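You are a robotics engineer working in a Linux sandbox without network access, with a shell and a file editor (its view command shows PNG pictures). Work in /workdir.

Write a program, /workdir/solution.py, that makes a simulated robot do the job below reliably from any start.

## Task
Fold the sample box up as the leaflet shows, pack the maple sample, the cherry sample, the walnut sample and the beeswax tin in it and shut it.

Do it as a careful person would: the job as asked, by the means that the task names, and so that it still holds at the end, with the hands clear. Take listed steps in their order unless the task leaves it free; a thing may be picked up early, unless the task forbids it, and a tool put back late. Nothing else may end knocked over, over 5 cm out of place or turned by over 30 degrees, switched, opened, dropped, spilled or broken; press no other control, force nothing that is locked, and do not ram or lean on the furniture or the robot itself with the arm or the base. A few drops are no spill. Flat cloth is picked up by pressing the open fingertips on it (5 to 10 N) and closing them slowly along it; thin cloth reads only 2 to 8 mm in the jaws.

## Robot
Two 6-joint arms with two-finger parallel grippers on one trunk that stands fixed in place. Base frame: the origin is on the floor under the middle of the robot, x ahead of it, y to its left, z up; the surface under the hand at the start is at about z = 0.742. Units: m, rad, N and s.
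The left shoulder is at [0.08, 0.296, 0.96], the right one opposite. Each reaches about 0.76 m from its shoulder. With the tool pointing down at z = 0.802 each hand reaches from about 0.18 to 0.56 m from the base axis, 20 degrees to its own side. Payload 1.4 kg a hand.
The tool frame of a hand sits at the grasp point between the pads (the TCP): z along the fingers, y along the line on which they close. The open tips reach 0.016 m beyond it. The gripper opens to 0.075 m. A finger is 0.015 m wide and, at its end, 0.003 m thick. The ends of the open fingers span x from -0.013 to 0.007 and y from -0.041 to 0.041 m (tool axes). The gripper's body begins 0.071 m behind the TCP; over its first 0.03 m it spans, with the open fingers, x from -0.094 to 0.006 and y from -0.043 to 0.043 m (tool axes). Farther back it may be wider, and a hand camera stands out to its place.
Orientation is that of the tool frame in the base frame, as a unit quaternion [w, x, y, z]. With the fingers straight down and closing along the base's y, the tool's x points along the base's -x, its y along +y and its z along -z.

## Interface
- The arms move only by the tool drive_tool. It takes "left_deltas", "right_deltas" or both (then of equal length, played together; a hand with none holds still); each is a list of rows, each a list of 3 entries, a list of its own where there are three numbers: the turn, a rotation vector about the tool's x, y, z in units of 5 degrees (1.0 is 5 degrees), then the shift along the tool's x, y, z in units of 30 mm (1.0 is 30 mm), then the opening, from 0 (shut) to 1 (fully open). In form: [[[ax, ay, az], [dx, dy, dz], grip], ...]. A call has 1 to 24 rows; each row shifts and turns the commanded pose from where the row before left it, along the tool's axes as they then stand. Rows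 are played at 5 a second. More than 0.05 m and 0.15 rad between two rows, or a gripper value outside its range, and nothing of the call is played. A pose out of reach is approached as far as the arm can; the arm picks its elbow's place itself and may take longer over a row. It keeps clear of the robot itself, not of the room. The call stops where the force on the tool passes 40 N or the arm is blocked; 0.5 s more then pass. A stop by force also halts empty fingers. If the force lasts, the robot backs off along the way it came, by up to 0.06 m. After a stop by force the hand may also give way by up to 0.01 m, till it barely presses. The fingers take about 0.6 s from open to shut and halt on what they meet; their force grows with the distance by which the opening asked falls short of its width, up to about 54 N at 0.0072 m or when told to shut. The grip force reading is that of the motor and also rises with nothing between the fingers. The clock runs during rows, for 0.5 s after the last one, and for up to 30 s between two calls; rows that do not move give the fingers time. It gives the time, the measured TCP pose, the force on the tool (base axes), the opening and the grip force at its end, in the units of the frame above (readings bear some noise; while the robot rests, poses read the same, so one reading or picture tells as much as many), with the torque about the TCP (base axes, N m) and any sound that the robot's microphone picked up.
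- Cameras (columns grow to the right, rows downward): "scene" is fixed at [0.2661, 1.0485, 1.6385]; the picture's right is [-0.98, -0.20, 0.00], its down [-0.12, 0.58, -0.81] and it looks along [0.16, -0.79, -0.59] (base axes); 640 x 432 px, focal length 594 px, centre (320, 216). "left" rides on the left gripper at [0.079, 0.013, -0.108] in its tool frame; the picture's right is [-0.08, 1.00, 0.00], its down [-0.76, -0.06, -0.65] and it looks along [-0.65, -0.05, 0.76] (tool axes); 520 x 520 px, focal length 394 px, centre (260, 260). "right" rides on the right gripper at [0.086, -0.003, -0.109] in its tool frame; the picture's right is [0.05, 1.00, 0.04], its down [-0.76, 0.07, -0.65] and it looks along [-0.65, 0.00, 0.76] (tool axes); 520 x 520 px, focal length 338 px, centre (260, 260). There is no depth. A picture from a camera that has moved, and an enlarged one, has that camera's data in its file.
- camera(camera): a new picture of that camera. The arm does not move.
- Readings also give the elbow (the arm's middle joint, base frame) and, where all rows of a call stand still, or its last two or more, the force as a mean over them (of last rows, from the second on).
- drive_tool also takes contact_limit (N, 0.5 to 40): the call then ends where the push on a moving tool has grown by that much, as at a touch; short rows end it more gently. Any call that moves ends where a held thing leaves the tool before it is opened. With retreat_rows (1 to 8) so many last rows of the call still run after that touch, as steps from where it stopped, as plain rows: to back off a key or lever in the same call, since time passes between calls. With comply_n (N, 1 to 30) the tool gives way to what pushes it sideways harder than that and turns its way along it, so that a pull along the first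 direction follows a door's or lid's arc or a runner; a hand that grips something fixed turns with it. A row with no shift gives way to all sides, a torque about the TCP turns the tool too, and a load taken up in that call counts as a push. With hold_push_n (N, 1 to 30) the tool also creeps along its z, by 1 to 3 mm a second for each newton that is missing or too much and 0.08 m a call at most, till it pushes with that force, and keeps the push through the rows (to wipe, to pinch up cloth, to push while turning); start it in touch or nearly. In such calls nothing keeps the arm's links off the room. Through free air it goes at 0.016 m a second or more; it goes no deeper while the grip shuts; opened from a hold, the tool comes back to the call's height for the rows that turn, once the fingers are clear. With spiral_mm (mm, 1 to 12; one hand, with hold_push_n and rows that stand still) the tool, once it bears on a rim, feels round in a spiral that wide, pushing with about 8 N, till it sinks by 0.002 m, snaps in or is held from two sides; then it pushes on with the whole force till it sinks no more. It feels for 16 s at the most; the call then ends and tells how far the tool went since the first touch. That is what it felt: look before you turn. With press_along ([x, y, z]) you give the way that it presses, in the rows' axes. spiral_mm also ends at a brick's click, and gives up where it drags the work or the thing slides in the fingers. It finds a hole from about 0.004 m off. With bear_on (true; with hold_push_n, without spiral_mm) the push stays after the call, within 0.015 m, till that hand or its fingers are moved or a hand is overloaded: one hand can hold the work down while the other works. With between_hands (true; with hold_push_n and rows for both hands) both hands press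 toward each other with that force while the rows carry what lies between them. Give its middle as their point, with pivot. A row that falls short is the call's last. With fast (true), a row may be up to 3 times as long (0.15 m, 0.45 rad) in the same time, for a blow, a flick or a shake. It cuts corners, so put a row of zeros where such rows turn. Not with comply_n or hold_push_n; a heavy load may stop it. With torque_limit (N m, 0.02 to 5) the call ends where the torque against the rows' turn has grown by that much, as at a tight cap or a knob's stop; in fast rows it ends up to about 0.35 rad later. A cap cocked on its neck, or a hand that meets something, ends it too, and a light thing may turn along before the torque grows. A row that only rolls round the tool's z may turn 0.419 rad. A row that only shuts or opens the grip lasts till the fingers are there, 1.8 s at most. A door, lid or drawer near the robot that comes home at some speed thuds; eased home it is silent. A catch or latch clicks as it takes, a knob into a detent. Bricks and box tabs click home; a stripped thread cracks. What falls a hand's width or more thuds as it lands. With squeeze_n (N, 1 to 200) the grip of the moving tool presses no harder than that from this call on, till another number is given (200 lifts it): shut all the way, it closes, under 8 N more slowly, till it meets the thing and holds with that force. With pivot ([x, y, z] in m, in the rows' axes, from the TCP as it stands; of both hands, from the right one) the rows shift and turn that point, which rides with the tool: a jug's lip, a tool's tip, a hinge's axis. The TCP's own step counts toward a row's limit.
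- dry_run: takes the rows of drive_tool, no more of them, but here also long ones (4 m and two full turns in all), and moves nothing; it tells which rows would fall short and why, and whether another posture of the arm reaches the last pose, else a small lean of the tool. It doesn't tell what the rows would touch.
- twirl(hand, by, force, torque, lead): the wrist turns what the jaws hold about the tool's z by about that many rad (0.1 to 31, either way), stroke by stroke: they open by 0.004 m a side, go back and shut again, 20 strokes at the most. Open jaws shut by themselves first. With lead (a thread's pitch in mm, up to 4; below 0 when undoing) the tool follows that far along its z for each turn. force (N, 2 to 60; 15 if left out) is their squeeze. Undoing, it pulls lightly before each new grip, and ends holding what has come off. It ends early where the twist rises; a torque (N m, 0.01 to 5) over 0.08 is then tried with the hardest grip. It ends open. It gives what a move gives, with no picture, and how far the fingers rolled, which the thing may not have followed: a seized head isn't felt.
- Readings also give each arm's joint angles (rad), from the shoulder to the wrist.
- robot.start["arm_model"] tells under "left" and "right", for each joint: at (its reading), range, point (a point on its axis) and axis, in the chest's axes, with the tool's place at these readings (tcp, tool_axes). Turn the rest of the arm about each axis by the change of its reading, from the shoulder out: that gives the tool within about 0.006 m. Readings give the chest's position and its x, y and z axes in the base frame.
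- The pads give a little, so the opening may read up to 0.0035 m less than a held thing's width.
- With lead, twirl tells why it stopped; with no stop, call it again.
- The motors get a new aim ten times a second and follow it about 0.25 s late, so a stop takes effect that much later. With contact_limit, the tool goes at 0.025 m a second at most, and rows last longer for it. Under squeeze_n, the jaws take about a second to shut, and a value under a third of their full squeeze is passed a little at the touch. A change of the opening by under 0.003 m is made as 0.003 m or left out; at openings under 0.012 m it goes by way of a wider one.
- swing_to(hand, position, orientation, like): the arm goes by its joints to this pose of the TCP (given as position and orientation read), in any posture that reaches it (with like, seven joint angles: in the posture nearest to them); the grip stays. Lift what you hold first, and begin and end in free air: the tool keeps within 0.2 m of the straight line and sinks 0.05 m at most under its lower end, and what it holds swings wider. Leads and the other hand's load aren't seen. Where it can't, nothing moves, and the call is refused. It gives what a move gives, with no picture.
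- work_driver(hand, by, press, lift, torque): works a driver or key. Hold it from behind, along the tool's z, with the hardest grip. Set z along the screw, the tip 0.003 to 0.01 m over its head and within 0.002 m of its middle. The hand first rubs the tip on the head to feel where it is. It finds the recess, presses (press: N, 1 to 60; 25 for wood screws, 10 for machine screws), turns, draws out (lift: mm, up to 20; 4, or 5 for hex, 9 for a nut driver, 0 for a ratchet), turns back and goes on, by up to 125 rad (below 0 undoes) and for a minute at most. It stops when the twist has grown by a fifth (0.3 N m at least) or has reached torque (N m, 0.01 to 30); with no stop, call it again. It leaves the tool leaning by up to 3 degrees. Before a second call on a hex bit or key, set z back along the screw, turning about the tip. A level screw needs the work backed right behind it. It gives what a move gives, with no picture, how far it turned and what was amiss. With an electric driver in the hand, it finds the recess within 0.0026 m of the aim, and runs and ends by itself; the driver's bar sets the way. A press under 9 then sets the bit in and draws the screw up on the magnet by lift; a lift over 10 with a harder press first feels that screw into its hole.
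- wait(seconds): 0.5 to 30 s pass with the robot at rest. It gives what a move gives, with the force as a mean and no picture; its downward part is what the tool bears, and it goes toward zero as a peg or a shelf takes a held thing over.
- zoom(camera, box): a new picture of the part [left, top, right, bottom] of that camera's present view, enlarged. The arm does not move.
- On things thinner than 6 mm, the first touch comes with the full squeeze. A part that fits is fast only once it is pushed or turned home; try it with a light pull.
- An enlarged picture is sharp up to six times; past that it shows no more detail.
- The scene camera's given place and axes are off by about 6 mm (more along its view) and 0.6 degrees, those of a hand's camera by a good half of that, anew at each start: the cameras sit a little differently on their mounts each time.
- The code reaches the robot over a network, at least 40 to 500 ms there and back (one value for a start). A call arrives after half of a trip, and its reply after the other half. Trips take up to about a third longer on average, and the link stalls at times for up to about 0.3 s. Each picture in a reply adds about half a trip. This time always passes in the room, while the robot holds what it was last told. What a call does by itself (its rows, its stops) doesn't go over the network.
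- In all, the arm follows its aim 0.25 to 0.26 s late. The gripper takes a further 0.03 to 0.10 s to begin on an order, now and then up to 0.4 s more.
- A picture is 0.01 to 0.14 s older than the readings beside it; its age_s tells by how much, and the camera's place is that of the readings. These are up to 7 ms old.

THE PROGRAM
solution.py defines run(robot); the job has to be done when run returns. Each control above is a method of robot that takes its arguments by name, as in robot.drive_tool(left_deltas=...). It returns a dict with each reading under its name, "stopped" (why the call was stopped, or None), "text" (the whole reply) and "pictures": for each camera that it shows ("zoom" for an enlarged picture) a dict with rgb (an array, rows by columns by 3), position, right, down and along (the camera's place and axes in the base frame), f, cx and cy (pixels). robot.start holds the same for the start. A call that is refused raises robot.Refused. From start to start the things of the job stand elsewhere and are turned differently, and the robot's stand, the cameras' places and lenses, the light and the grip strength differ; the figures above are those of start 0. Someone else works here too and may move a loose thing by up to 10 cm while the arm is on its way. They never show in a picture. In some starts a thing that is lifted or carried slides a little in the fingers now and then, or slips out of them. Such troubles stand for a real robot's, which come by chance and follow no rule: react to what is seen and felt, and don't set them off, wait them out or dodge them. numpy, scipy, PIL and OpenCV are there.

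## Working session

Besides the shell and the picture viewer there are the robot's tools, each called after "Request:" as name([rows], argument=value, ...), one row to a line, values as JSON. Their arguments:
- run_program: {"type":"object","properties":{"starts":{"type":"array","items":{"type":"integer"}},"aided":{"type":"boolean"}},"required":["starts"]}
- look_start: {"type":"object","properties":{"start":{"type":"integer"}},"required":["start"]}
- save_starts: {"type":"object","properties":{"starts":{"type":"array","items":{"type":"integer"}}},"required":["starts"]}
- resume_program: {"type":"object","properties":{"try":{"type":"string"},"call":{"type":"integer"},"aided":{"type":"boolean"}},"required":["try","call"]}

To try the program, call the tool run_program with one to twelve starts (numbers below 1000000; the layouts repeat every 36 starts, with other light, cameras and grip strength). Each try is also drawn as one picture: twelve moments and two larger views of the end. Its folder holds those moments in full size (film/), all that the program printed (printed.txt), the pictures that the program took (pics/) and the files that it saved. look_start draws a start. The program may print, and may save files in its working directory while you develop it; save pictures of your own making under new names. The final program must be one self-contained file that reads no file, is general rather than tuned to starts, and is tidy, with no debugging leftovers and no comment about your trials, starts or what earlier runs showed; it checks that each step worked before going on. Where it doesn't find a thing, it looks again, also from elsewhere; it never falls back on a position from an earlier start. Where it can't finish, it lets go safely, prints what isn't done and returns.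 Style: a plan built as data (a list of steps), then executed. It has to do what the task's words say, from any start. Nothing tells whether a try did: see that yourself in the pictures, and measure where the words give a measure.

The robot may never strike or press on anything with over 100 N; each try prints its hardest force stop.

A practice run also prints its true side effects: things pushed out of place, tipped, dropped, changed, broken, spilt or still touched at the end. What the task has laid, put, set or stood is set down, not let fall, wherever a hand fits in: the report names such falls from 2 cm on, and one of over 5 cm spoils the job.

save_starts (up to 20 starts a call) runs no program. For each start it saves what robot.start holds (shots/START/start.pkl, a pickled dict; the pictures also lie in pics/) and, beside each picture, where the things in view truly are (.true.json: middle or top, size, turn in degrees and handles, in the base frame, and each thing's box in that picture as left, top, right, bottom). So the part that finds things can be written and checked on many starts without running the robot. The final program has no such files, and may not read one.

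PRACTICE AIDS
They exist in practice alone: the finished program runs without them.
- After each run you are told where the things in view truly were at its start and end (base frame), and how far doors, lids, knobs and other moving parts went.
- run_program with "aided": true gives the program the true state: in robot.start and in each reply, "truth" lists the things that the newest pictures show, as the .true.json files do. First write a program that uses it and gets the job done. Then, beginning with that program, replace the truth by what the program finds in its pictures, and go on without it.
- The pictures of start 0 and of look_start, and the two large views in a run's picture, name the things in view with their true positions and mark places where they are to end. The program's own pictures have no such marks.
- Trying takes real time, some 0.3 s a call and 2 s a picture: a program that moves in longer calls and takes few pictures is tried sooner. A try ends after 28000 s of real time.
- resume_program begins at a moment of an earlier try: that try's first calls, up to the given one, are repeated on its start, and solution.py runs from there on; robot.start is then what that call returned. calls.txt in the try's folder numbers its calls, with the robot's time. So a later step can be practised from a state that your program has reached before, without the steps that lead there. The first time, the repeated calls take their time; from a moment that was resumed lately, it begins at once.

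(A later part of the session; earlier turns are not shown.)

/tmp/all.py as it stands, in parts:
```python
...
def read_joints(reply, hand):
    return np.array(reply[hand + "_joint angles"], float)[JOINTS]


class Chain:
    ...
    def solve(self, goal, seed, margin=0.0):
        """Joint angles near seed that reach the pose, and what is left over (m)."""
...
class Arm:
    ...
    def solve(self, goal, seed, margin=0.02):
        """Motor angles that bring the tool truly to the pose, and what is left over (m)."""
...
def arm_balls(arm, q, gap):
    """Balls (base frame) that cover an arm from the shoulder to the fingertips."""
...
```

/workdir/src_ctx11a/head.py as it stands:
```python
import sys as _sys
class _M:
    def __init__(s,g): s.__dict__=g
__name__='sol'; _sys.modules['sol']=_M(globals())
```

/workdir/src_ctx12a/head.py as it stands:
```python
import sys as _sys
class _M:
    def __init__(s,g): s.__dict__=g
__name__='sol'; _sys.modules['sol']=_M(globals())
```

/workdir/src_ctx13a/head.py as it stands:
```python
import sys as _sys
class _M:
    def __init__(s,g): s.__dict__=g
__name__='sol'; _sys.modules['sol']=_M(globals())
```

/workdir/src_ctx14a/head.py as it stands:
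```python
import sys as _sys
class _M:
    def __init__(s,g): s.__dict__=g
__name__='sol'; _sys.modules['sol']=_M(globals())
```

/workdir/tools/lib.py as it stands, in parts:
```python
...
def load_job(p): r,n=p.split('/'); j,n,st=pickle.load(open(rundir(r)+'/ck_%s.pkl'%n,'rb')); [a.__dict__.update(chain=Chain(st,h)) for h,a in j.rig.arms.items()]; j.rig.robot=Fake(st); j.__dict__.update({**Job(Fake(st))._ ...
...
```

```bash
cd /workdir && ./seg 119_38 4.2 7.0 170 | grep -v "^ ~ [0-9][0-9] \|^ ~ 1[01][0-9] "; for s in 39 43 55; do echo == $s; ./seg 119_$s 4.2 7.0 150 | grep "MOVE\|peak\|DONE"; done
```

```text
MOVE 4.2 fold front near side call 231
 work cost 14 room 1.00 at (120 -68 3) lean 10 z (-0 17) q (19 17 124 37 81 113) q3>109 
 hold cost 30 room 1.00 at (-5 58 3) lean 20 z (-29 -19) q (33 57 67 40 89 36) q3>64 apart 31 total 46 
 [238] watch fit 372/406 moved [ 2. -2.] 0.0 err [10. 8. 0.] tilt 0
 60 l aim [123.1 -68. 30.3] is [123.3 -68.8 28.7] F [ 3.2 -0.6 -1.8] push [-3.4 -0.1 2.1] g45.4
 ~ 125 is 130 r 37 ff [-3.8 0. -4.3] push [-2.9 -0. -2.9] 127.3
 ~ 140 is 139 r 38 ff [-2.4 0. -5.1] push [-2.2 0.7 -5.7] 135.4
 ~ 149 is 142 r 38 ff [-2.3 0. -7.4] push [-2.6 1.4 -9.8] 138.7
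 ~ 152 is 146 r 39 ff [ -2.9 0. -11.6] push [ -3.1 1.2 -13.7] 142.8
 ~ 156 is 150 r 39 ff [ -2.6 0. -15.3] push [ -2.8 1.4 -17.9] 146.8
 ~ 157 is 153 r 40 ff [ -3. 0. -19.] push [ -3. 0.9 -20.6] 150.9
 ~ 157 is 154 r 40 ff [ -3.4 0. -21.5] push [ -3.3 0.7 -23. ] 151.3
 ~ 157 is 154 r 40 ff [ -3.7 0. -23.3] push [ -3.6 0.7 -24.7] 151.6
 ~ 157 is 154 r 40 ff [ -3.7 0. -23.2] push [ -3.6 0.7 -24.7] 151.6
 ~ 157 is 154 r 40 ff [ -3.7 0. -23.3] push [ -3.6 0.7 -24.7] 151.6
 ~ 157 is 154 r 40 ff [ -3.7 0. -23.3] push [ -3.6 0.7 -24.7] 151.6
 ~ 157 is 154 r 40 ff [ -3.7 0. -23.3] push [ -3.6 0.7 -24.7] 151.6
 ~ 157 is 154 r 40 ff [ -3.7 0. -23.3] push [ -3.6 0.7 -24.7] 151.6
 ~ 157 is 154 r 40 ff [ -3.7 0. -23.3] push [ -3.6 0.7 -24.7] 151.6
 [259] peak: rbe=-48 rfe=-39.9 rs=151.6 tilt 0
 [262] watch ns=91(90.0)[31/40] nfe=-21(-20.4)[28/31] nbe=-22(-25.3)[10/16] fit 315/364 moved [1. 1.] -0.3 err [9. 8. 0.] tilt 0
 DONE (59 s) rbe=-25.3 rfe=-20.4 rs=90 tilt 0
STEP 5 fold up the far side
MOVE 5.0 haul front call 262
 station miss [-88.6 -6.3] [-3.6]
 left cost 2 room 1.00 at (96 -20 28) lean 1 z (1 -0) q (39 37 88 56 90 -48) q3>88 
 [269] watch fit 416/481 moved [-2. -2.] -0.1 err [9. 6. 0.] tilt 0
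 left cost 14 room 1.00 at (49 -28 165) lean 0 z (0 0) q (37 28 83 70 90 -3) q3>83 
 [275] watch fit 519/580 moved [-1. 3.] 0.3 err [8. 7. 0.] tilt 0
 station miss [ 0.3 -2.6] [-0.3]
 DONE (25 s) rbe=-25.3 rfe=-20.4 rs=90.1 tilt 0
MOVE 5.1 lever front far side call 275
 work cost 33 room 1.00 at (97 -62 28) lean 10 z (-1 17) q (23 6 136 35 81 113) q3>89 0.6
 hold cost 23 room 1.00 at (-122 48 2) lean 20 z (-28 -20) q (30 58 67 39 88 80) q3>64 apart 47 total 56 
 lag 0.6
 [281] watch fit 330/397 moved [4. 0.] 0.1 err [13. 7. 0.] tilt 0
 l aim [ 29. -62. 165.5] is [ 32.6 -62.5 161.8] F [ 2. -1.4 -4.9] push [-0.6 -0.4 3. ] g2.7
 [284] lever: bw=14.7 llw=6.9 ls=44.5 rfe=-2.6 rs=63.8 tilt 45
 [291] watch ns=94(89.5)[66/82] fs=19(19.4)[61/61] fit 502/579 moved [-2. 1.] -0.5 err [10. 7. 0.] tilt 0
 DONE (48 s) ls=19.4 rbe=-25.3 rfe=-6.8 rs=89.5 tilt 0
MOVE 5.2 fold front far side call 291
 work cost 14 room 1.00 at (-120 -68 1) lean 10 z (-0 17) q (12 48 73 58 81 102) q3>73 
 hold cost 24 room 1.00 at (33 58 2) lean 10 z (-12 -12) q (39 40 98 36 89 79) q3>95 apart 39 total 37 
 [297] watch ns=81(89.5)[29/32] fit 290/335 moved [0. 1.] 0.2 err [10. 8. 0.] tilt 0
 60 l aim [-123. -68. 30.3] is [-122.1 -66.7 29.2] F [-5.9 -0.6 -0.4] push [ 4.2 -0.8 1.4] g45.0
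 ~ 143 is 139 r 37 ff [ 2.3 0. -5.3] push [ 2.4 -0.2 -5.6] 136.0
 ~ 149 is 141 r 37 ff [ 2.6 0. -8.3] push [ 2.4 0.3 -9.5] 139.0
 ~ 151 is 148 r 39 ff [ 3.2 0. -12.5] push [ 3.2 0.3 -13.4] 142.7
 ~ 158 is 150 r 38 ff [ 2.3 0. -15.7] push [ 2.2 0.6 -17.4] 146.3
 ~ 160 is 154 r 39 ff [ 2.2 0. -20.3] push [ 2.4 0.3 -21.6] 150.3
 ~ 164 is 162 r 39 ff [ 0.7 0. -24. ] push [ 0.9 0.1 -24.9] 151.6
 ~ 166 is 162 r 39 ff [ -0. -0. -24.1] push [ 0.1 0.3 -25.4] 151.6
 ~ 166 is 162 r 39 ff [ -0. -0. -24.1] push [ 0.1 0.3 -25.4] 151.6
 ~ 166 is 162 r 39 ff [ -0. -0. -24.1] push [ 0.1 0.3 -25.5] 151.6
 ~ 166 is 162 r 39 ff [ -0. -0. -24.1] push [ 0.1 0.3 -25.5] 151.5
 ~ 166 is 162 r 39 ff [ -0. -0. -24.1] push [ 0.1 0.3 -25.5] 151.5
 ~ 166 is 162 r 39 ff [ -0. -0. -24.1] push [ 0.1 0.3 -25.5] 151.5
 ~ 166 is 162 r 39 ff [ -0. -0. -24.1] push [ 0.1 0.3 -25.5] 151.5
 ~ 166 is 162 r 39 ff [ -0. -0. -24.1] push [ 0.1 0.3 -25.4] 151.5
 [319] peak: lbe=-47.8 lfe=-40.3 ls=151.5 rbe=-25.3 rfe=-6.8 rs=89.5 tilt 0
 [322] watch ns=81(89.5)[16/32] nbe=-2(-25.3)[6/18] fs=89(90.2)[38/68] ffe=-20(-20.7)[27/28] fbe=-23(-25.4)[14/18] fit 239/311 moved [-1. 3.] 0.3 err [ 9. 10. 0.] tilt 0
 DONE (64 s) lbe=-25.4 lfe=-20.7 ls=90.2 rbe=-25.3 rs=89.5 tilt 0
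MOVE 5.3 fold front near side call 322
 work cost 14 room 1.00 at (81 -68 36) lean 10 z (-0 17) q (22 3 141 34 81 113) q3>129 
 hold cost 21 room 1.00 at (-3 57 2) lean 10 z (-5 -17) q (37 53 73 49 84 35) q3>69 apart 39 total 34 
 [329] watch ns=80(89.5)[18/35] nfe=-2(-6.8)[6/18] nbe=-2(-25.3)[2/9] fit 251/327 moved [-1. -0.] -0.0 err [8. 9. 0.] tilt 0
 ~ 134 is 141 r 39 ff [-2.4 -0. -4. ] push [-1.4 -0.8 -1.4] 137.5
 ~ 151 is 147 r 39 ff [-1.4 0. -5.3] push [-1.5 1. -7.3] 144.3
 ~ 157 is 151 r 39 ff [-1.2 0. -8.2] push [ -1.5 1.8 -11.9] 147.8
 ~ 160 is 153 r 39 ff [ -1.3 0. -12. ] push [ -1.6 1.8 -15.7] 150.4
 ~ 160 is 154 r 40 ff [ -1.7 0. -15.9] push [ -1.8 1.7 -20. ] 150.6
 ~ 160 is 154 r 40 ff [ -2. 0. -19.4] push [ -2.2 1.6 -23.3] 150.8
 ~ 160 is 155 r 39 ff [ -2.4 -0. -23.1] push [ -2.6 1.4 -26.6] 151.2
 ~ 160 is 154 r 40 ff [ -2.5 0. -23.7] push [ -2.7 1.6 -27.7] 151.1
 ~ 160 is 154 r 40 ff [ -2.5 0. -23.6] push [ -2.6 1.4 -27.2] 151.1
 ~ 160 is 154 r 40 ff [ -2.5 -0. -23.6] push [ -2.6 1.4 -27.2] 151.1
 ~ 160 is 154 r 40 ff [ -2.5 0. -23.6] push [ -2.7 1.4 -27.3] 151.1
 ~ 160 is 154 r 40 ff [ -2.5 -0. -23.6] push [ -2.7 1.4 -27.3] 151.1
 ~ 160 is 154 r 40 ff [ -2.5 0. -23.6] push [ -2.7 1.4 -27.3] 151.1
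 ~ 160 is 154 r 40 ff [ -2.5 0. -23.6] push [ -2.7 1.4 -27.3] 151.1
 ~ 160 is 154 r 40 ff [ -2.5 0. -23.6] push [ -2.7 1.4 -27.3] 151.1
 [349] peak: lbe=-25.4 ls=90.2 rbe=-46.7 rfe=-37.3 rs=151.1 tilt 0
 [352] watch ns=90(90.1)[32/44] nfe=-17(-17.2)[28/28] nbe=-24(-25.3)[18/23] fit 318/367 moved [ 2. -1.] 0.1 err [10. 9. 0.] tilt 0
 DONE (56 s) lbe=-25.4 ls=90.2 rbe=-25.3 rfe=-17.2 rs=90.1 tilt 0
STEP 6 turn in the front ears
MOVE 6.0 haul front call 352
 station miss [-2.3 -6.9] [-0.6]
MOVE 6.1 tuck front far front ear call 352
 work cost 0 room 1.00 at (-110 -126 27) lean 2 z (-4 0) q (19 48 72 60 91 -71) q3>72 
 hold cost 6 room 1.00 at (0 160 2) lean 0 z (0 0) q (28 47 84 53 90 36) q3>81 apart 46 total 6 
 [360] watch nbe=-22(-25.3)[7/18] fit 327/437 moved [-2. -1.] -0.1 err [8. 8. 0.] tilt 0
 l aim [-78.5 -31. 25.9] is [-77.8 -30.9 23.6] F [ 2.8 -0.5 -0.8] push [ 0. -0.2 1.1] g4.7
 [ 0.2 0.1 -0.1] lbe=-25.4 lfe=156.2 ls=89.9 rbe=-25.3 tilt 0
 [366] watch nbe=-21(-25.3)[8/18] fs=86(86.6)[45/55] ffe=81(80.5)[19/28] fit 331/410 moved [ 0. -0.] -0.1 err [8. 7. 0.] tilt 0
 DONE (51 s) lbe=-25.4 lfe=80.5 ls=86.6 rbe=-25.3 tilt 0
MOVE 6.2 tuck front near front ear call 366
 work cost 0 room 1.00 at (107 -108 27) lean 2 z (4 -0) q (19 6 136 42 90 109) q3>109 
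 hold cost 4 room 1.00 at (0 160 2) lean 0 z (0 0) q (32 49 81 54 90 -5) q3>78 apart 51 total 4 
 [373] watch fit 303/384 moved [ 3. -1.] 0.3 err [11. 7. 0.] tilt 0
 l aim [ 84.6 -47.9 26.1] is [ 85.8 -49.8 23.8] F [-2.1 2. -0.3] push [-0.3 0.3 1.1] g4.9
 [0.5 0.5 0.4] lbe=-25.4 rbe=-25.2 rfe=154.8 rs=88.6 tilt 0
 [379] watch ns=83(84.6)[44/87] nfe=80(79.7)[11/18] nbe=-21(-25.2)[8/18] fit 346/446 moved [-1. 0.] -0.1 err [10. 7. 0.] tilt 0
 DONE (49 s) lbe=-25.4 rbe=-25.2 rfe=79.7 rs=84.6 tilt 0
STEP 7 roll the front wall over the ears and lock it
MOVE 7.0 haul front call 379
== 39
MOVE 4.2 fold front near side call 191
 [219] peak: lbe=-46.5 lfe=-38.6 ls=151.2 tilt 0
 DONE (62 s) lbe=-24.6 lfe=-18.1 ls=90.1 tilt 0
MOVE 5.0 haul front call 222
 DONE (27 s) lbe=-24.6 lfe=-18.1 ls=89 tilt 0
MOVE 5.1 lever front far side call 235
 DONE (54 s) lbe=-24.6 lfe=-5.9 ls=88.1 rs=18.8 tilt 0
MOVE 5.2 fold front far side call 251
 [279] peak: lbe=-24.6 lfe=-5.9 ls=88.1 rbe=-45.3 rfe=-38.7 rs=150.8 tilt 0
 DONE (68 s) lbe=-24.6 lfe=-5.9 ls=88.1 rbe=-23.8 rfe=-18 rs=90 tilt 0
MOVE 5.3 fold front near side call 282
MOVE 6.0 haul front call 282
MOVE 6.1 tuck front far front ear call 282
 DONE (56 s) lbe=-24.6 rbe=-23.8 rfe=81.8 rs=86.2 tilt 0
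MOVE 6.2 tuck front near front ear call 296
 DONE (54 s) lbe=-24.5 lfe=80.3 ls=84.8 rbe=-23.8 tilt 0
MOVE 7.0 haul front call 309
== 43
MOVE 4.2 fold front near side call 191
 [219] peak: rbe=-46.8 rfe=-39.3 rs=151.3 tilt 0
 DONE (56 s) rbe=-24.3 rfe=-18.3 rs=89.7 tilt 0
MOVE 5.0 haul front call 222
 DONE (25 s) rbe=-24.3 rfe=-18.3 rs=87.8 tilt 0
MOVE 5.1 lever front far side call 235
 DONE (49 s) ls=18.2 rbe=-24.3 rfe=-7.7 rs=88.5 tilt 0
MOVE 5.2 fold front far side call 251
 [279] peak: lbe=-75.1 lfe=-71.8 ls=159.9 rbe=-24.3 rs=88.5 tilt 0
 DONE (66 s) lbe=-41.6 lfe=-39.9 ls=94.5 rbe=-24.3 rs=88.5 tilt 0
MOVE 5.3 fold front near side call 282
MOVE 6.0 haul front call 282
MOVE 6.1 tuck front far front ear call 282
 DONE (48 s) lfe=80.6 ls=86.9 rbe=-24.3 tilt 0
MOVE 6.2 tuck front near front ear call 295
 DONE (49 s) lbe=-41.5 rbe=-24.3 rfe=79.5 rs=84.8 tilt 0
MOVE 7.0 haul front call 308
== 55
MOVE 4.2 fold front near side call 181
 [202] peak: rbe=-41.4 rfe=-36.9 rs=150.2 tilt 0
 DONE (50 s) rbe=-18.7 rfe=-13.2 rs=85.8 tilt 0
MOVE 5.0 haul front call 205
 DONE (25 s) rbe=-18.6 rfe=-13.2 rs=85.8 tilt 0
MOVE 5.1 lever front far side call 219
 DONE (46 s) ls=19 rbe=-18.6 rfe=-11.8 rs=85.9 tilt 0
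MOVE 5.2 fold front far side call 235
 [257] peak: lbe=-2 lfe=-1.8 ls=101.3 rbe=-18.6 rs=85.7 tilt 0
 [281] peak: lbe=-42.5 lfe=-36.2 ls=150.1 rbe=-18.6 rs=85.6 tilt 0
 DONE (89 s) lbe=-21.9 lfe=-16.8 ls=89.5 rbe=-18.6 rs=85.6 tilt 0
MOVE 5.3 fold front near side call 284
 [311] peak: lbe=-21.9 lfe=-16.8 ls=89.5 rbe=-35.4 rfe=-27.7 rs=148.1 tilt 0
 DONE (56 s) lbe=-21.9 ls=89.5 rbe=-18.6 rfe=-11.2 rs=87.6 tilt 0
MOVE 6.0 haul front call 314
MOVE 6.1 tuck front far front ear call 314
 DONE (52 s) lbe=-21.9 lfe=80.8 ls=85.4 rbe=-18.6 tilt 0
MOVE 6.2 tuck front near front ear call 328
 DONE (49 s) lbe=-21.9 rbe=-18.6 rfe=79.7 rs=83.3 tilt 0
MOVE 7.0 haul front call 341
```

```bash
cd /workdir && grep -ho "apart [0-9]*" runs/1[01]*/printed.txt | awk '{print $2}' | sort -n | uniq -c | head -20 | tr '\n' ';'; echo; grep -l "meet the other" runs/*/printed.txt; ./seg 119_55 7.1 7.2 330 | head -14; grep -h "^MOVE\|apart" runs/119_start43/printed.txt | sed -E 's/ cost.*apart/ apart/; s/ call.*//' | tr '\n' ' ' | sed 's/MOVE/\n/g' | grep apart
```

```text
      4 23;      3 26;      3 27;      1 30;      4 31;      2 32;      1 33;      2 34;      5 35;      6 36;      3 37;      2 38;      4 39;      1 40;      4 41;      3 42;      2 43;      1 45;      2 46;      2 47;
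runs/025_start2/printed.txt
runs/027_start2/printed.txt
runs/101_start39/printed.txt
runs/119_start55/printed.txt
MOVE 7.1 lever lid wall top call 341
 work cost 46 room 1.00 at (104 62 27) lean 18 z (-25 -17) q (62 23 113 26 97 -34) q3>60 0.9
 hold cost 31 room 0.45 at (2 -122 2) lean 10 z (6 16) q (5 33 113 35 78 81) q3>111 apart 26 total 89 
 lag 0.9
 [349] watch ns=75(83.3)[26/60] nfe=56(79.7)[4/10] nbe=-15(-18.6)[34/69] fit 386/483 moved [1. 1.] 0.0 err [-5. 3. 2.] tilt 0
 [351] right hand out of reach, approached as far as the arm can: row 15 (row 15: the arm would meet the other arm; short by 0.005 m and 0.0 rad)
 [353] stopped in row 4 (left hand): the force on the tool passed its limit at 43 N (the readings are from after the stop); the commanded pose is now the measured one
 [356] right hand out of reach, approached as far as the arm can: row 1 (row 1: the arm would meet the other arm; short by 0.006 m and 0.017 rad)
Trouble at the step 'roll the front wall over the ears and lock it': an arm has fallen short of its way.
 TROUBLE at call 356 lever>move>play>play>give_up bw=-2.8 fw=45.4 lfe=80.7 ls=83.6 rbe=-12.6 rfe=78.6 rs=74.9 wt=7 tilt 52
 [360] left hand out of reach, approached as far as the arm can: row 2 (row 2: the arm would meet the other arm; short by 0.008 m and 0.035 rad)
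Trouble at the step 'roll the front wall over the ears and lock it': an arm has fallen short of its way.
 TROUBLE at call 360 back_off>move>play>give_up bw=-2.8 fw=45.4 lfe=80.7 ls=83.6 rbe=-12.5 rfe=78.6 rs=74.9 wt=7 tilt 52
 [365] left hand out of reach, approached as far as the arm can: row 1 (row 1: the arm would meet the other arm; short by 0.017 m and 0.0 rad)
 4.1 prise near side    hold apart 23 total 62  
 4.2 fold front near side    hold apart 43 total 47  
 5.1 lever front far side    hold apart 49 total 57  
 5.2 fold front far side    hold apart 42 total 45  
 6.1 tuck front far front ear    hold apart 36 total 7  
 6.2 tuck front near front ear    hold apart 50 total 4  
 7.1 lever lid wall top    hold apart 41 total 91  
 7.2 roll_front    hold apart 37 total 18  
 8.1 nip far back ear    hold apart 68 total 5  
 8.2 nip near back ear    hold apart 35 total 8  
 9.1 lever front flap    hold apart 89 total 59  
 10.1 lever front near wing    hold apart 147 total 7  
 11.1 lever front far wing    hold apart 177 total 59  
 12.1 raise_back    hold apart 62 total 24  
 13.1 lay_back    hold apart 57 total 0  
 13.2 fold lid near wing    hold apart 26 total 79  
 13.3 fold lid far wing    hold apart 27 total 60  
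 13.4 fold lid flap    hold apart 48 total 33  
 14.1 hoist back wall    hold apart 95 total 7  
 19.1 tuck_flap    hold apart 53 total 0  
```

```bash
cd /workdir && cat src/space.py; cat tools/ed.py
```

```text
# ---------------------------------------------------------------- free space

def hand_balls(gap, camera):
    """Balls (x, y, z, radius in the tool frame) that cover a hand and its camera."""
    half = gap / 2
    finger = [(-0.001, 0.0015, 0.012, 0.005), (-0.004, 0.002, 0.002, 0.009), (-0.008, 0.004, -0.014, 0.014),
              (-0.019, 0.004, -0.017, 0.012), (-0.008, 0.008, -0.034, 0.015), (-0.034, 0.008, -0.038, 0.016),
              (-0.008, 0.013, -0.062, 0.019), (-0.033, 0.013, -0.060, 0.018), (-0.058, 0.013, -0.063, 0.018),
              (-0.082, 0.013, -0.070, 0.018)]
    balls = [(x, side * (half + y), z, r) for x, y, z, r in finger for side in (1, -1)]
    balls += [(x, y, -0.085, 0.026) for x in (-0.013, -0.044, -0.075) for y in (-0.026, 0.026)]
    balls += [(-0.044, 0, -0.115, 0.036), (-0.044, 0, -0.15, 0.036), (-0.044, 0, -0.185, 0.04), (-0.085, 0, -0.11, 0.02)]
    rod = vec(-0.02, 0, -0.125)
    balls += [(*(rod + (camera - rod) * share), 0.011) for share in (0.2, 0.4, 0.6, 0.8)]
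    return np.array(balls + [(*(camera + vec(0.008, 0, -0.01)), 0.021)])


def arm_balls(arm, q, gap):
    """Balls (base frame) that cover an arm from the shoulder to the fingertips."""
    T, points, axes = arm.frames(q)
    hand = np.vstack([hand_balls(gap, arm.mount[:3, 3]), arm.held])
    hand[:, :3] = apply(T, hand[:, :3])
    forearm = points[2] + rot(-axes[2] * 1.33) @ unit(points[3] - points[2]) * 0.06
    links = [(*(a + (b - a) * share), radius) for a, b, count, radius in
             ((points[1], points[2], 6, 0.046), (forearm, points[3], 7, 0.041), (points[3], points[4], 3, 0.042))
             for share in np.linspace(0, 1, count)]
    return np.vstack([hand, links[1:]])


class Block:
    """An obstacle: a cuboid given by its pose and its extent in that frame."""

    def __init__(self, place, low, high):
        self.into = inverse(place)
        self.middle, self.half = (vec(*high) + low) / 2, (vec(*high) - low) / 2

    def clearance(self, balls):
        beyond = np.abs(apply(self.into, balls[:, :3]) - self.middle) - self.half
        return (np.sqrt((np.maximum(beyond, 0) ** 2).sum(axis=1)) + np.minimum(beyond.max(axis=1), 0) - balls[:, 3]).min()


class Balls:
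    """An obstacle made of balls."""

    def __init__(self, balls):
        self.balls = balls

    def clearance(self, balls):
        return np.min(cdist(balls[:, :3], self.balls[:, :3]) - balls[:, 3:] - self.balls[:, 3])


def floor(level):
    """The obstacle that fills everything ahead of the robot up to a level."""
    return Block(np.eye(4), (0.1, -2, 0), (2, 2, level))


TRUNK = [Block(np.eye(4), (-0.2, -0.41, 0.798), (0.16, 0.41, 0.86)),
         Block(np.eye(4), (-0.12, -0.06, 0.0), (0.03, 0.06, 1.6))]


def find_way(arm, goal, gap, obstacles, wish=0.025):
    """Motor angles to pass through from the arm's aim to a goal, clear of the obstacles; None if there's no way."""
    def room(q):
        balls = arm_balls(arm, q, gap)
        return min(obstacle.clearance(balls) for obstacle in obstacles)

    start = arm.aim
    ends = [(q, min(wish, room(q) - 0.002)) for q in (start, goal)]

    def free(q):
        return room(q) > min([wish] + [least + 0.04 * np.abs(q - end).max() for end, least in ends])

    def straight(a, b):
        shares = np.linspace(0, 1, 2 + int(np.abs(b - a) @ vec(1, 1, 1, 0.6, 0.5, 0.35) / 0.05))[1:]
        return all(free(a + (b - a) * share) for share in random.permutation(shares))

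    random = np.random.default_rng(0)
    if straight(start, goal):
        return [goal]
    trees = [[(start, None)], [(goal, None)]]
    for attempt in range(1500):
        tree, other = trees[attempt % 2], trees[1 - attempt % 2]
        spread = min(1.0, 0.2 + attempt / 150) * vec(0.5, 0.6, 0.6, 0.7, 0.6, 0.7)
        aim = start + (goal - start) * random.uniform() + random.normal(size=6) * spread - vec(0, 0.2, 0, 0, 0, 0)
        near = min(tree, key=lambda node: np.abs(node[0] - aim).sum())
        q = near[0] + (aim - near[0]) * random.choice([0.25, 0.5, 1.0])
        q = np.clip(q, arm.chain.low + SAFE_FROM_LOW, arm.chain.high - SAFE_FROM_HIGH)
        if not straight(near[0], q):
            continue
        tree.append((q, near))
        for link in (other[0], min(other, key=lambda node: np.abs(node[0] - q).sum())):
            if straight(q, link[0]):
                halves = []
                for node in (tree[-1], link)[::1 - 2 * (attempt % 2)]:
                    halves.append([])
                    while node:
                        halves[-1].append(node[0])
                        node = node[1]
                stops, way = halves[0][::-1] + halves[1], []
                while len(stops) > 1:
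                    stops = stops[next(k for k in range(len(stops) - 1, 0, -1) if k == 1 or straight(stops[0], stops[k])):]
                    way.append(stops[0])
                return way
    return None


SAFE_FROM_LOW = vec(0.1, 0.3, 0.35, 0.1, 0.3, 0.05)
SAFE_FROM_HIGH = vec(0.1, 0.1, 0.3, 0.06, 0.3, 0.05)
def sub(f,a,b):
    f='/workdir/src/%s.py'%f; s=open(f).read(); assert s.count(a)==1,(f,a,s.count(a)); open(f,'w').write(s.replace(a,b))
def cut(f,a,b,new):
    """Replaces from a up to (not including) b; b None = end of file."""
    f='/workdir/src/%s.py'%f; s=open(f).read(); assert s.count(a)==1,(f,a,s.count(a)); i=s.index(a); j=len(s) if b is None else s.index(b,i+1); open(f,'w').write(s[:i]+new+s[j:])
```

```bash
cd /workdir && cat tools/lib.py | head -60; cat > /tmp/a.py <<'E'
import sys; sys.path.insert(0,'/workdir/tools')
from lib import *
def closest(job,e,use='sent'):
    B={}
    for h,a in job.rig.arms.items():
        q=read_joints(e['r'],h)
        if use=='sent': q=a.chain.solve(e['sent'][h],q)[0]
        B[h]=arm_balls(a,q,e['r'][h+'_finger_gap'])
    D=cdist(B['left'][:,:3],B['right'][:,:3])-B['left'][:,3:]-B['right'][:,3]
    part=lambda i:'finger' if i<20 else 'body' if i<26 else 'wrist' if i<30 else 'cam' if i<35 else 'upper' if i<40 else 'fore' if i<47 else 'w2'
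    out={}
    for i in range(len(D)):
        for j in range(len(D[0])):
            k=part(i)+'-'+part(j); out[k]=min(out.get(k,9),D[i,j])
    return ' '.join('%s %.0f'%(k,1000*v) for k,v in sorted(out.items(),key=lambda kv:kv[1])[:5])
import pickle
for run,ck,ns in (('119_start55','m6.2',(351,356,360,365)),('119_start43','m6.2',(318,)),('119_start38','m6.2',(389,))):
    job=load_job(run+'/'+ck); job=job[0] if isinstance(job,tuple) else job
    log=pickle.load(open('/workdir/runs/%s/log.pkl'%run,'rb'))['log']
    for e in log:
        if e['kind']=='move' and e['n'] in ns: print(run,e['n'],'sent',closest(job,e),'| is',closest(job,e,'is'))
    if run=='119_start43':
        L=sorted(((int(closest(job,e).split()[1]),e['n'],closest(job,e)) for e in log if e['kind']=='move' and e['sent']))[:14]
        for l in L: print(l)
E
timeout 300 python3 /tmp/a.py; grep -B3 "meet the other" runs/101_start39/printed.txt | cut -c1-200 | head
```

```text
import pickle,glob,json,time,sys
_name=__name__; exec(open('/workdir/src/head.py').read())
_src=''.join(open(f'/workdir/src/{_f}').read() for _f in open('/workdir/src/ORDER').read().split()); open('/tmp/all.py','w').write(_src); exec(compile(_src,'/tmp/all.py','exec'))
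sys.modules['sol']=sys.modules['__main__']
np.set_printoptions(precision=2,suppress=True,linewidth=200)
def truth_of(s):
    T={}
    for c in ['scene','left','right']:
        for t in json.load(open(f'/workdir/shots/{s}/pics/000_{c}.true.json'))['things']: T[t['name']]=t
    return T
class Fake:
    def __init__(s,start): s.start=start
def start_of(s): return pickle.load(open(f'/workdir/shots/{s}/start.pkl','rb'))
class Kinematic:
    """Stand-in robot: perfect tracking, no pictures."""
    Refused=RuntimeError
    def __init__(s,start,last=None):
        s.start=start; s.r=dict(last or start); s.ch={h:Chain(start,h) for h in HANDS}; s.T={h:read_pose(s.r,h) for h in HANDS}; s.q={h:read_joints(s.r,h) for h in HANDS}; s.trace=[]
    def drive_tool(s,**kw):
        r=dict(s.r); n=0
        for h in HANDS:
            for a,d,g in kw.get(h+'_deltas',[]):
                a=np.radians(5)*np.array(a); d=0.03*np.array(d); assert np.linalg.norm(a)<=0.15 and np.linalg.norm(d)<=0.05,(a,d)
                s.T[h]=s.T[h]@pose(rot(a),d); s.q[h],e=s.ch[h].solve(s.T[h],s.q[h]); r[h+'_finger_gap']=g*0.075
                n=len(kw[h+'_deltas'])
            r[h+'_position']=s.T[h][:3,3]; r[h+'_orientation']=np.roll(Rotation.from_matrix(s.T[h][:3,:3]).as_quat(),1); r[h+'_joint angles']=np.insert(s.q[h],2,0); r[h+'_mean force']=[0,0,0]
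        r['clock']+=n*0.2+0.8; s.r=r; return r
from PIL import Image, ImageDraw
def tname(c,n):
    n=n.replace('near','right' if c.near>0 else 'left').replace('far','left' if c.near>0 else 'right')
    return n.replace('wing','lid wing').replace('flap','lid flap')
def overlay(c,v,sc=1.0,txt=''):
    im=Image.fromarray(v.rgb.astype(np.uint8)); im=im.resize((int(im.width*sc),int(im.height*sc)),Image.LANCZOS); d=ImageDraw.Draw(im)
    e=c.edges(v,c.frames(),c.panels)
    for p,s in zip((e[2]+.5)*sc-.5,e[5]): d.rectangle([p[0]-.5,p[1]-.5,p[0]+.6,p[1]+.6],fill=(0,255,0) if s else (0,255,255))
    d.text((3,3),txt,fill='yellow'); return im
def montage(ims,cols,path='/tmp/m.png'):
    w=max(i.width for i in ims);h=max(i.height for i in ims); M=Image.new('RGB',(w*cols,h*((len(ims)+cols-1)//cols)))
    for k,i in enumerate(ims): M.paste(i,((k%cols)*w,(k//cols)*h))
    M.save(path)
import copy
def rundir(r): return sorted(glob.glob('/workdir/runs/%s*'%('' if r=='last' else r)),key=lambda p:int(p.split('/')[-1].split('_')[0]))[-1]
def load_log(r): return pickle.load(open(rundir(r)+'/log.pkl','rb'))['log']
def load_job(p): r,n=p.split('/'); j,n,st=pickle.load(open(rundir(r)+'/ck_%s.pkl'%n,'rb')); [a.__dict__.update(chain=Chain(st,h)) for h,a in j.rig.arms.items()]; j.rig.robot=Fake(st); j.__dict__.update({**Job(Fake(st)).__dict__,**j.__dict__}); j.carton and j.carton.__dict__.update(panels=Carton(j.carton.place).panels); return j
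def mm(job,p): return (apply(inverse(job.carton.place),p)*1000*(job.carton.near,1,1)).round(1)
def dirn(job,f): return (job.carton.place[:3,:3].T@f*(job.carton.near,1,1)).round(1)
def explain(job,hand,poses,gap=0.0,but=(),avoid=(),fingers=6):
    arm=job.rig.arms[hand]; ps=job.postures(hand,poses)
    if ps is None: return 'out of reach'
    B=[arm_balls(arm,q,gap) for q in ps]; names=['table']+[n for n in job.carton.panels if n not in but]+list(job.items)
    low={n:min(t.clearance(b[fingers:]) for b in B) for n,t in zip(names,job.low_things(but))}; n=min(low,key=low.get)
    return 'lim %.1f high %.0f avoid %.0f low %s %.0f q3 %.0f'%(min(min(np.min((q-arm.chain.low)/SAFE_FROM_LOW),np.min((arm.chain.high-q)/SAFE_FROM_HIGH)) for q in ps),1000*min(t.clearance(b) for t in TRUNK+job.leaflet for b in B),1000*min([t.clearance(b) for t in avoid for b in B]+[1]),n,1000*low[n],np.degrees(min(q[2] for q in ps)))
def view_of(job,e):
    """The View of a logged hand picture."""
    rig=job.rig; rig.reply=e['r']; h=e['cam']
    for a in rig.arms.values(): a.load=np.zeros(6); a.held=np.zeros((0,4))
    rig.robot.camera=lambda camera: dict(pictures={h:e['pic']})
    return rig.look(h)
119_start55 351 sent upper-w2 26 fore-w2 53 upper-wrist 59 fore-body 62 upper-body 67 | is cam-finger 45 upper-w2 54 fore-w2 60 cam-body 75 upper-fore 77
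119_start55 356 sent upper-w2 27 fore-w2 53 upper-wrist 60 fore-body 63 upper-body 68 | is cam-finger 43 upper-w2 46 fore-w2 55 upper-fore 69 cam-body 70
119_start55 360 sent cam-finger 44 upper-w2 47 fore-w2 56 cam-body 69 upper-fore 70 | is cam-finger 43 upper-w2 46 fore-w2 55 upper-fore 70 cam-body 71
119_start55 365 sent cam-body 36 cam-wrist 50 cam-w2 51 body-body 62 cam-finger 64 | is cam-finger 42 upper-w2 46 fore-w2 55 upper-fore 70 cam-body 70
119_start43 318 sent fore-body 52 fore-finger 52 fore-w2 54 fore-wrist 63 w2-finger 70 | is fore-w2 59 fore-body 66 w2-body 68 w2-finger 69 fore-finger 70
(-6, 683, 'finger-finger -6 body-finger 26 finger-body 40 body-body 44 wrist-finger 55')
(3, 681, 'finger-finger 3 body-finger 34 finger-body 50 body-body 52 wrist-finger 63')
(11, 679, 'finger-finger 11 body-finger 41 body-body 60 finger-body 61 wrist-finger 71')
(18, 169, 'finger-finger 18 finger-body 26 body-finger 27 body-body 27 body-wrist 40')
(22, 677, 'finger-finger 22 body-finger 50 body-body 69 finger-body 71 wrist-finger 79')
(23, 188, 'finger-finger 23 finger-body 29 body-finger 32 body-body 32 body-wrist 42')
(28, 521, 'cam-finger 28 cam-body 35 body-finger 57 cam-wrist 61 body-body 65')
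(28, 685, 'finger-finger 28 finger-body 51 finger-wrist 85 body-finger 90 body-w2 94')
(29, 192, 'finger-body 29 body-finger 31 finger-finger 31 body-body 32 body-wrist 42')
(33, 675, 'finger-finger 33 body-finger 58 body-body 78 finger-body 82 wrist-finger 88')
(35, 388, 'cam-finger 35 cam-body 39 wrist-w2 41 body-body 42 w2-w2 44')
(35, 389, 'cam-finger 35 cam-body 39 wrist-w2 41 body-body 42 w2-w2 44')
(44, 173, 'finger-wrist 44 body-w2 44 finger-w2 47 body-wrist 49 finger-finger 53')
(44, 174, 'body-w2 44 finger-w2 46 finger-wrist 48 body-wrist 53 finger-finger 56')
119_start38 389 sent upper-w2 68 fore-body 73 fore-w2 73 fore-finger 77 upper-body 83 | is fore-w2 75 cam-finger 75 cam-body 86 fore-body 90 upper-w2 90
   hold cost 37 room 1.00 at (33 160 3) lean 20 z (-21 27) q (60 57 63 39 90 -41) q3>59 apart 27 total 51 
  [505] watch iw=94(98.5)[9/21] fit 217/268 moved [-3. -0.] -0.0 err [-7.  2.  3.] tilt 0
    60 l aim [-114.4  235.    23.4] is [-117.   233.2   24.4] F [-4.1  0.4 -1.4] push [4.8 0.7 1.3] g42.2
   [512] left hand out of reach, approached as far as the arm can: row 8 (row 8: the arm would meet the other arm; short by 0.005 m and 0.017 rad)
```

```bash
cd /workdir && ls runs/101_start39/*.pkl | head; grep -n "Balls" src/*.py | grep -v "job0\|dev0" | cut -c1-150; sed -n '/^class Arm/,$p' src/arm.py; cat >> /tmp/a.py <<'E'
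E
sed -i 's/^for run,ck,ns in .*/for run,ck,ns in (("101_start39",None,(512,)),):/; s/job=load_job(run+.\/.+ck)/job=load_job("119_start39\/m6.2")/' /tmp/a.py; timeout 100 python3 /tmp/a.py
```

```text
runs/101_start39/ck_s19.pkl
runs/101_start39/ck_s20.pkl
runs/101_start39/log.pkl
src/items.py:73:        """Balls that about cover it."""
src/job.py:68:        obstacles = TRUNK + [self.tabletop] + self.low_things() + [Balls(self.rig.balls(other_hand(hand)))] + list(extra)
src/job.py:129:                room = min(1, (Balls(worker.balls).clearance(holder.balls) - 0.008) / 0.025)
src/job.py:134:        tell(self, 'work', best[1][0]); tell(self, 'hold', best[1][1], 'apart %.0f total %.0f' % (1000 * Balls(best[1][0].balls).cleara
src/job.py:149:        if not joining and Balls(option.balls).clearance(self.rig.balls(other_hand(hand))) < 0.03:
src/job.py:230:        avoid = [Balls(self.rig.balls(other_hand(hand))), floor(self.table + 0.02)]
src/space.py:6:    """Balls (x, y, z, radius in the tool frame) that cover a hand and its camera."""
src/space.py:21:    """Balls (base frame) that cover an arm from the shoulder to the fingertips."""
src/space.py:44:class Balls:
src/survey.py:34:        points, other = apply(blank, outline_samples()[0]), Balls(self.rig.balls(other_hand(hand)))
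class Arm:
    """One arm: where its tool truly is for given motor angles, and the reverse."""

    def __init__(self, start, hand):
        self.hand = hand
        self.side = 1 if hand == "left" else -1
        self.chain = Chain(start, hand)
        self.errors = ERROR_USUAL.copy()
        self.mount = inverse(read_pose(start, hand)) @ camera_pose(start["pictures"][hand])
        self.sent = read_pose(start, hand)
        self.aim = self.chain.solve(self.sent, read_joints(start, hand))[0]
        self.grip = min(1.0, start[hand + "_finger_gap"] / 0.0745)
        self.load, self.drift = np.zeros(6), np.zeros(6)
        self.held = np.zeros((0, 4))
        self.adrift = False

    def restart(self, q):
        """Takes these motor angles for the command, after the robot has set it by itself."""
        self.aim, self.sent, self.load, self.adrift = q, self.chain.forward(q), np.zeros(6), True

    def frames(self, q, errors=None, swing=0.0):
        """True pose of the tool, true joint points and axes."""
        e = self.errors if errors is None else errors
        T, points, axes = self.chain.frames(q)
        middles = (points + np.vstack([points[1:], apply(T, (-0.04, 0, -0.05))])) / 2
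        lever = CARRIES @ (middles * LINK_WEIGHTS[:, None]) - points * (CARRIES @ LINK_WEIGHTS)[:, None]
        load = lever[:, 0] * axes[:, 1] - lever[:, 1] * axes[:, 0]
        lean = np.tanh(load / 0.05)
        lean[0] = -swing
        bent = q + e[OFFSET] + e[GAIN] * (q - vec(0.5, 0.6, 1.4, 1, 1.5, 0)) + e[SAG] * load + e[PLAY] * lean
        T, points, axes = self.chain.frames(bent)
        T[:3, 3] += e[LENGTH] @ np.diff(np.vstack([points, T[:3, 3]]), axis=0)
        foot = about(points[0], rot(e[FOOT][3:]))
        foot[:3, 3] += e[FOOT][:3]
        return foot @ T, apply(foot, points), axes @ foot[:3, :3].T

    def tool(self, q):
        return self.frames(q)[0]

    def beyond(self, q, load):
        """The motor angles to ask for so that the soft joints stay at q while the tool exerts a load."""
        return q + self.chain.jacobian(q)[1].T @ load * (1 / STIFFNESS + FLEX)

    def short_of(self, q):
        """The motor angles that would give the same pose as these without the present load."""
        return q - self.chain.jacobian(q)[1].T @ self.load * FLEX

    def camera_on_tool(self, errors=None):
        e = (self.errors if errors is None else errors)[MOUNT]
        return self.mount @ pose(rot(e[3:]), e[:3])

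    def solve(self, goal, seed, margin=0.02):
        """Motor angles that bring the tool truly to the pose, and what is left over (m)."""
        q, miss = np.array(seed, float), 0.0
        for _ in range(4):
            before = q
            q, miss = self.chain.solve(goal @ inverse(self.tool(q)) @ self.chain.forward(q), q, margin)
            if np.abs(q - before).max() < 4e-3:
                break
        return q, miss
101_start39 512 sent cam-w2 11 cam-wrist 47 cam-fore 65 cam-body 70 body-w2 71 | is body-body 24 finger-body 27 cam-body 28 finger-finger 29 cam-w2 30
```

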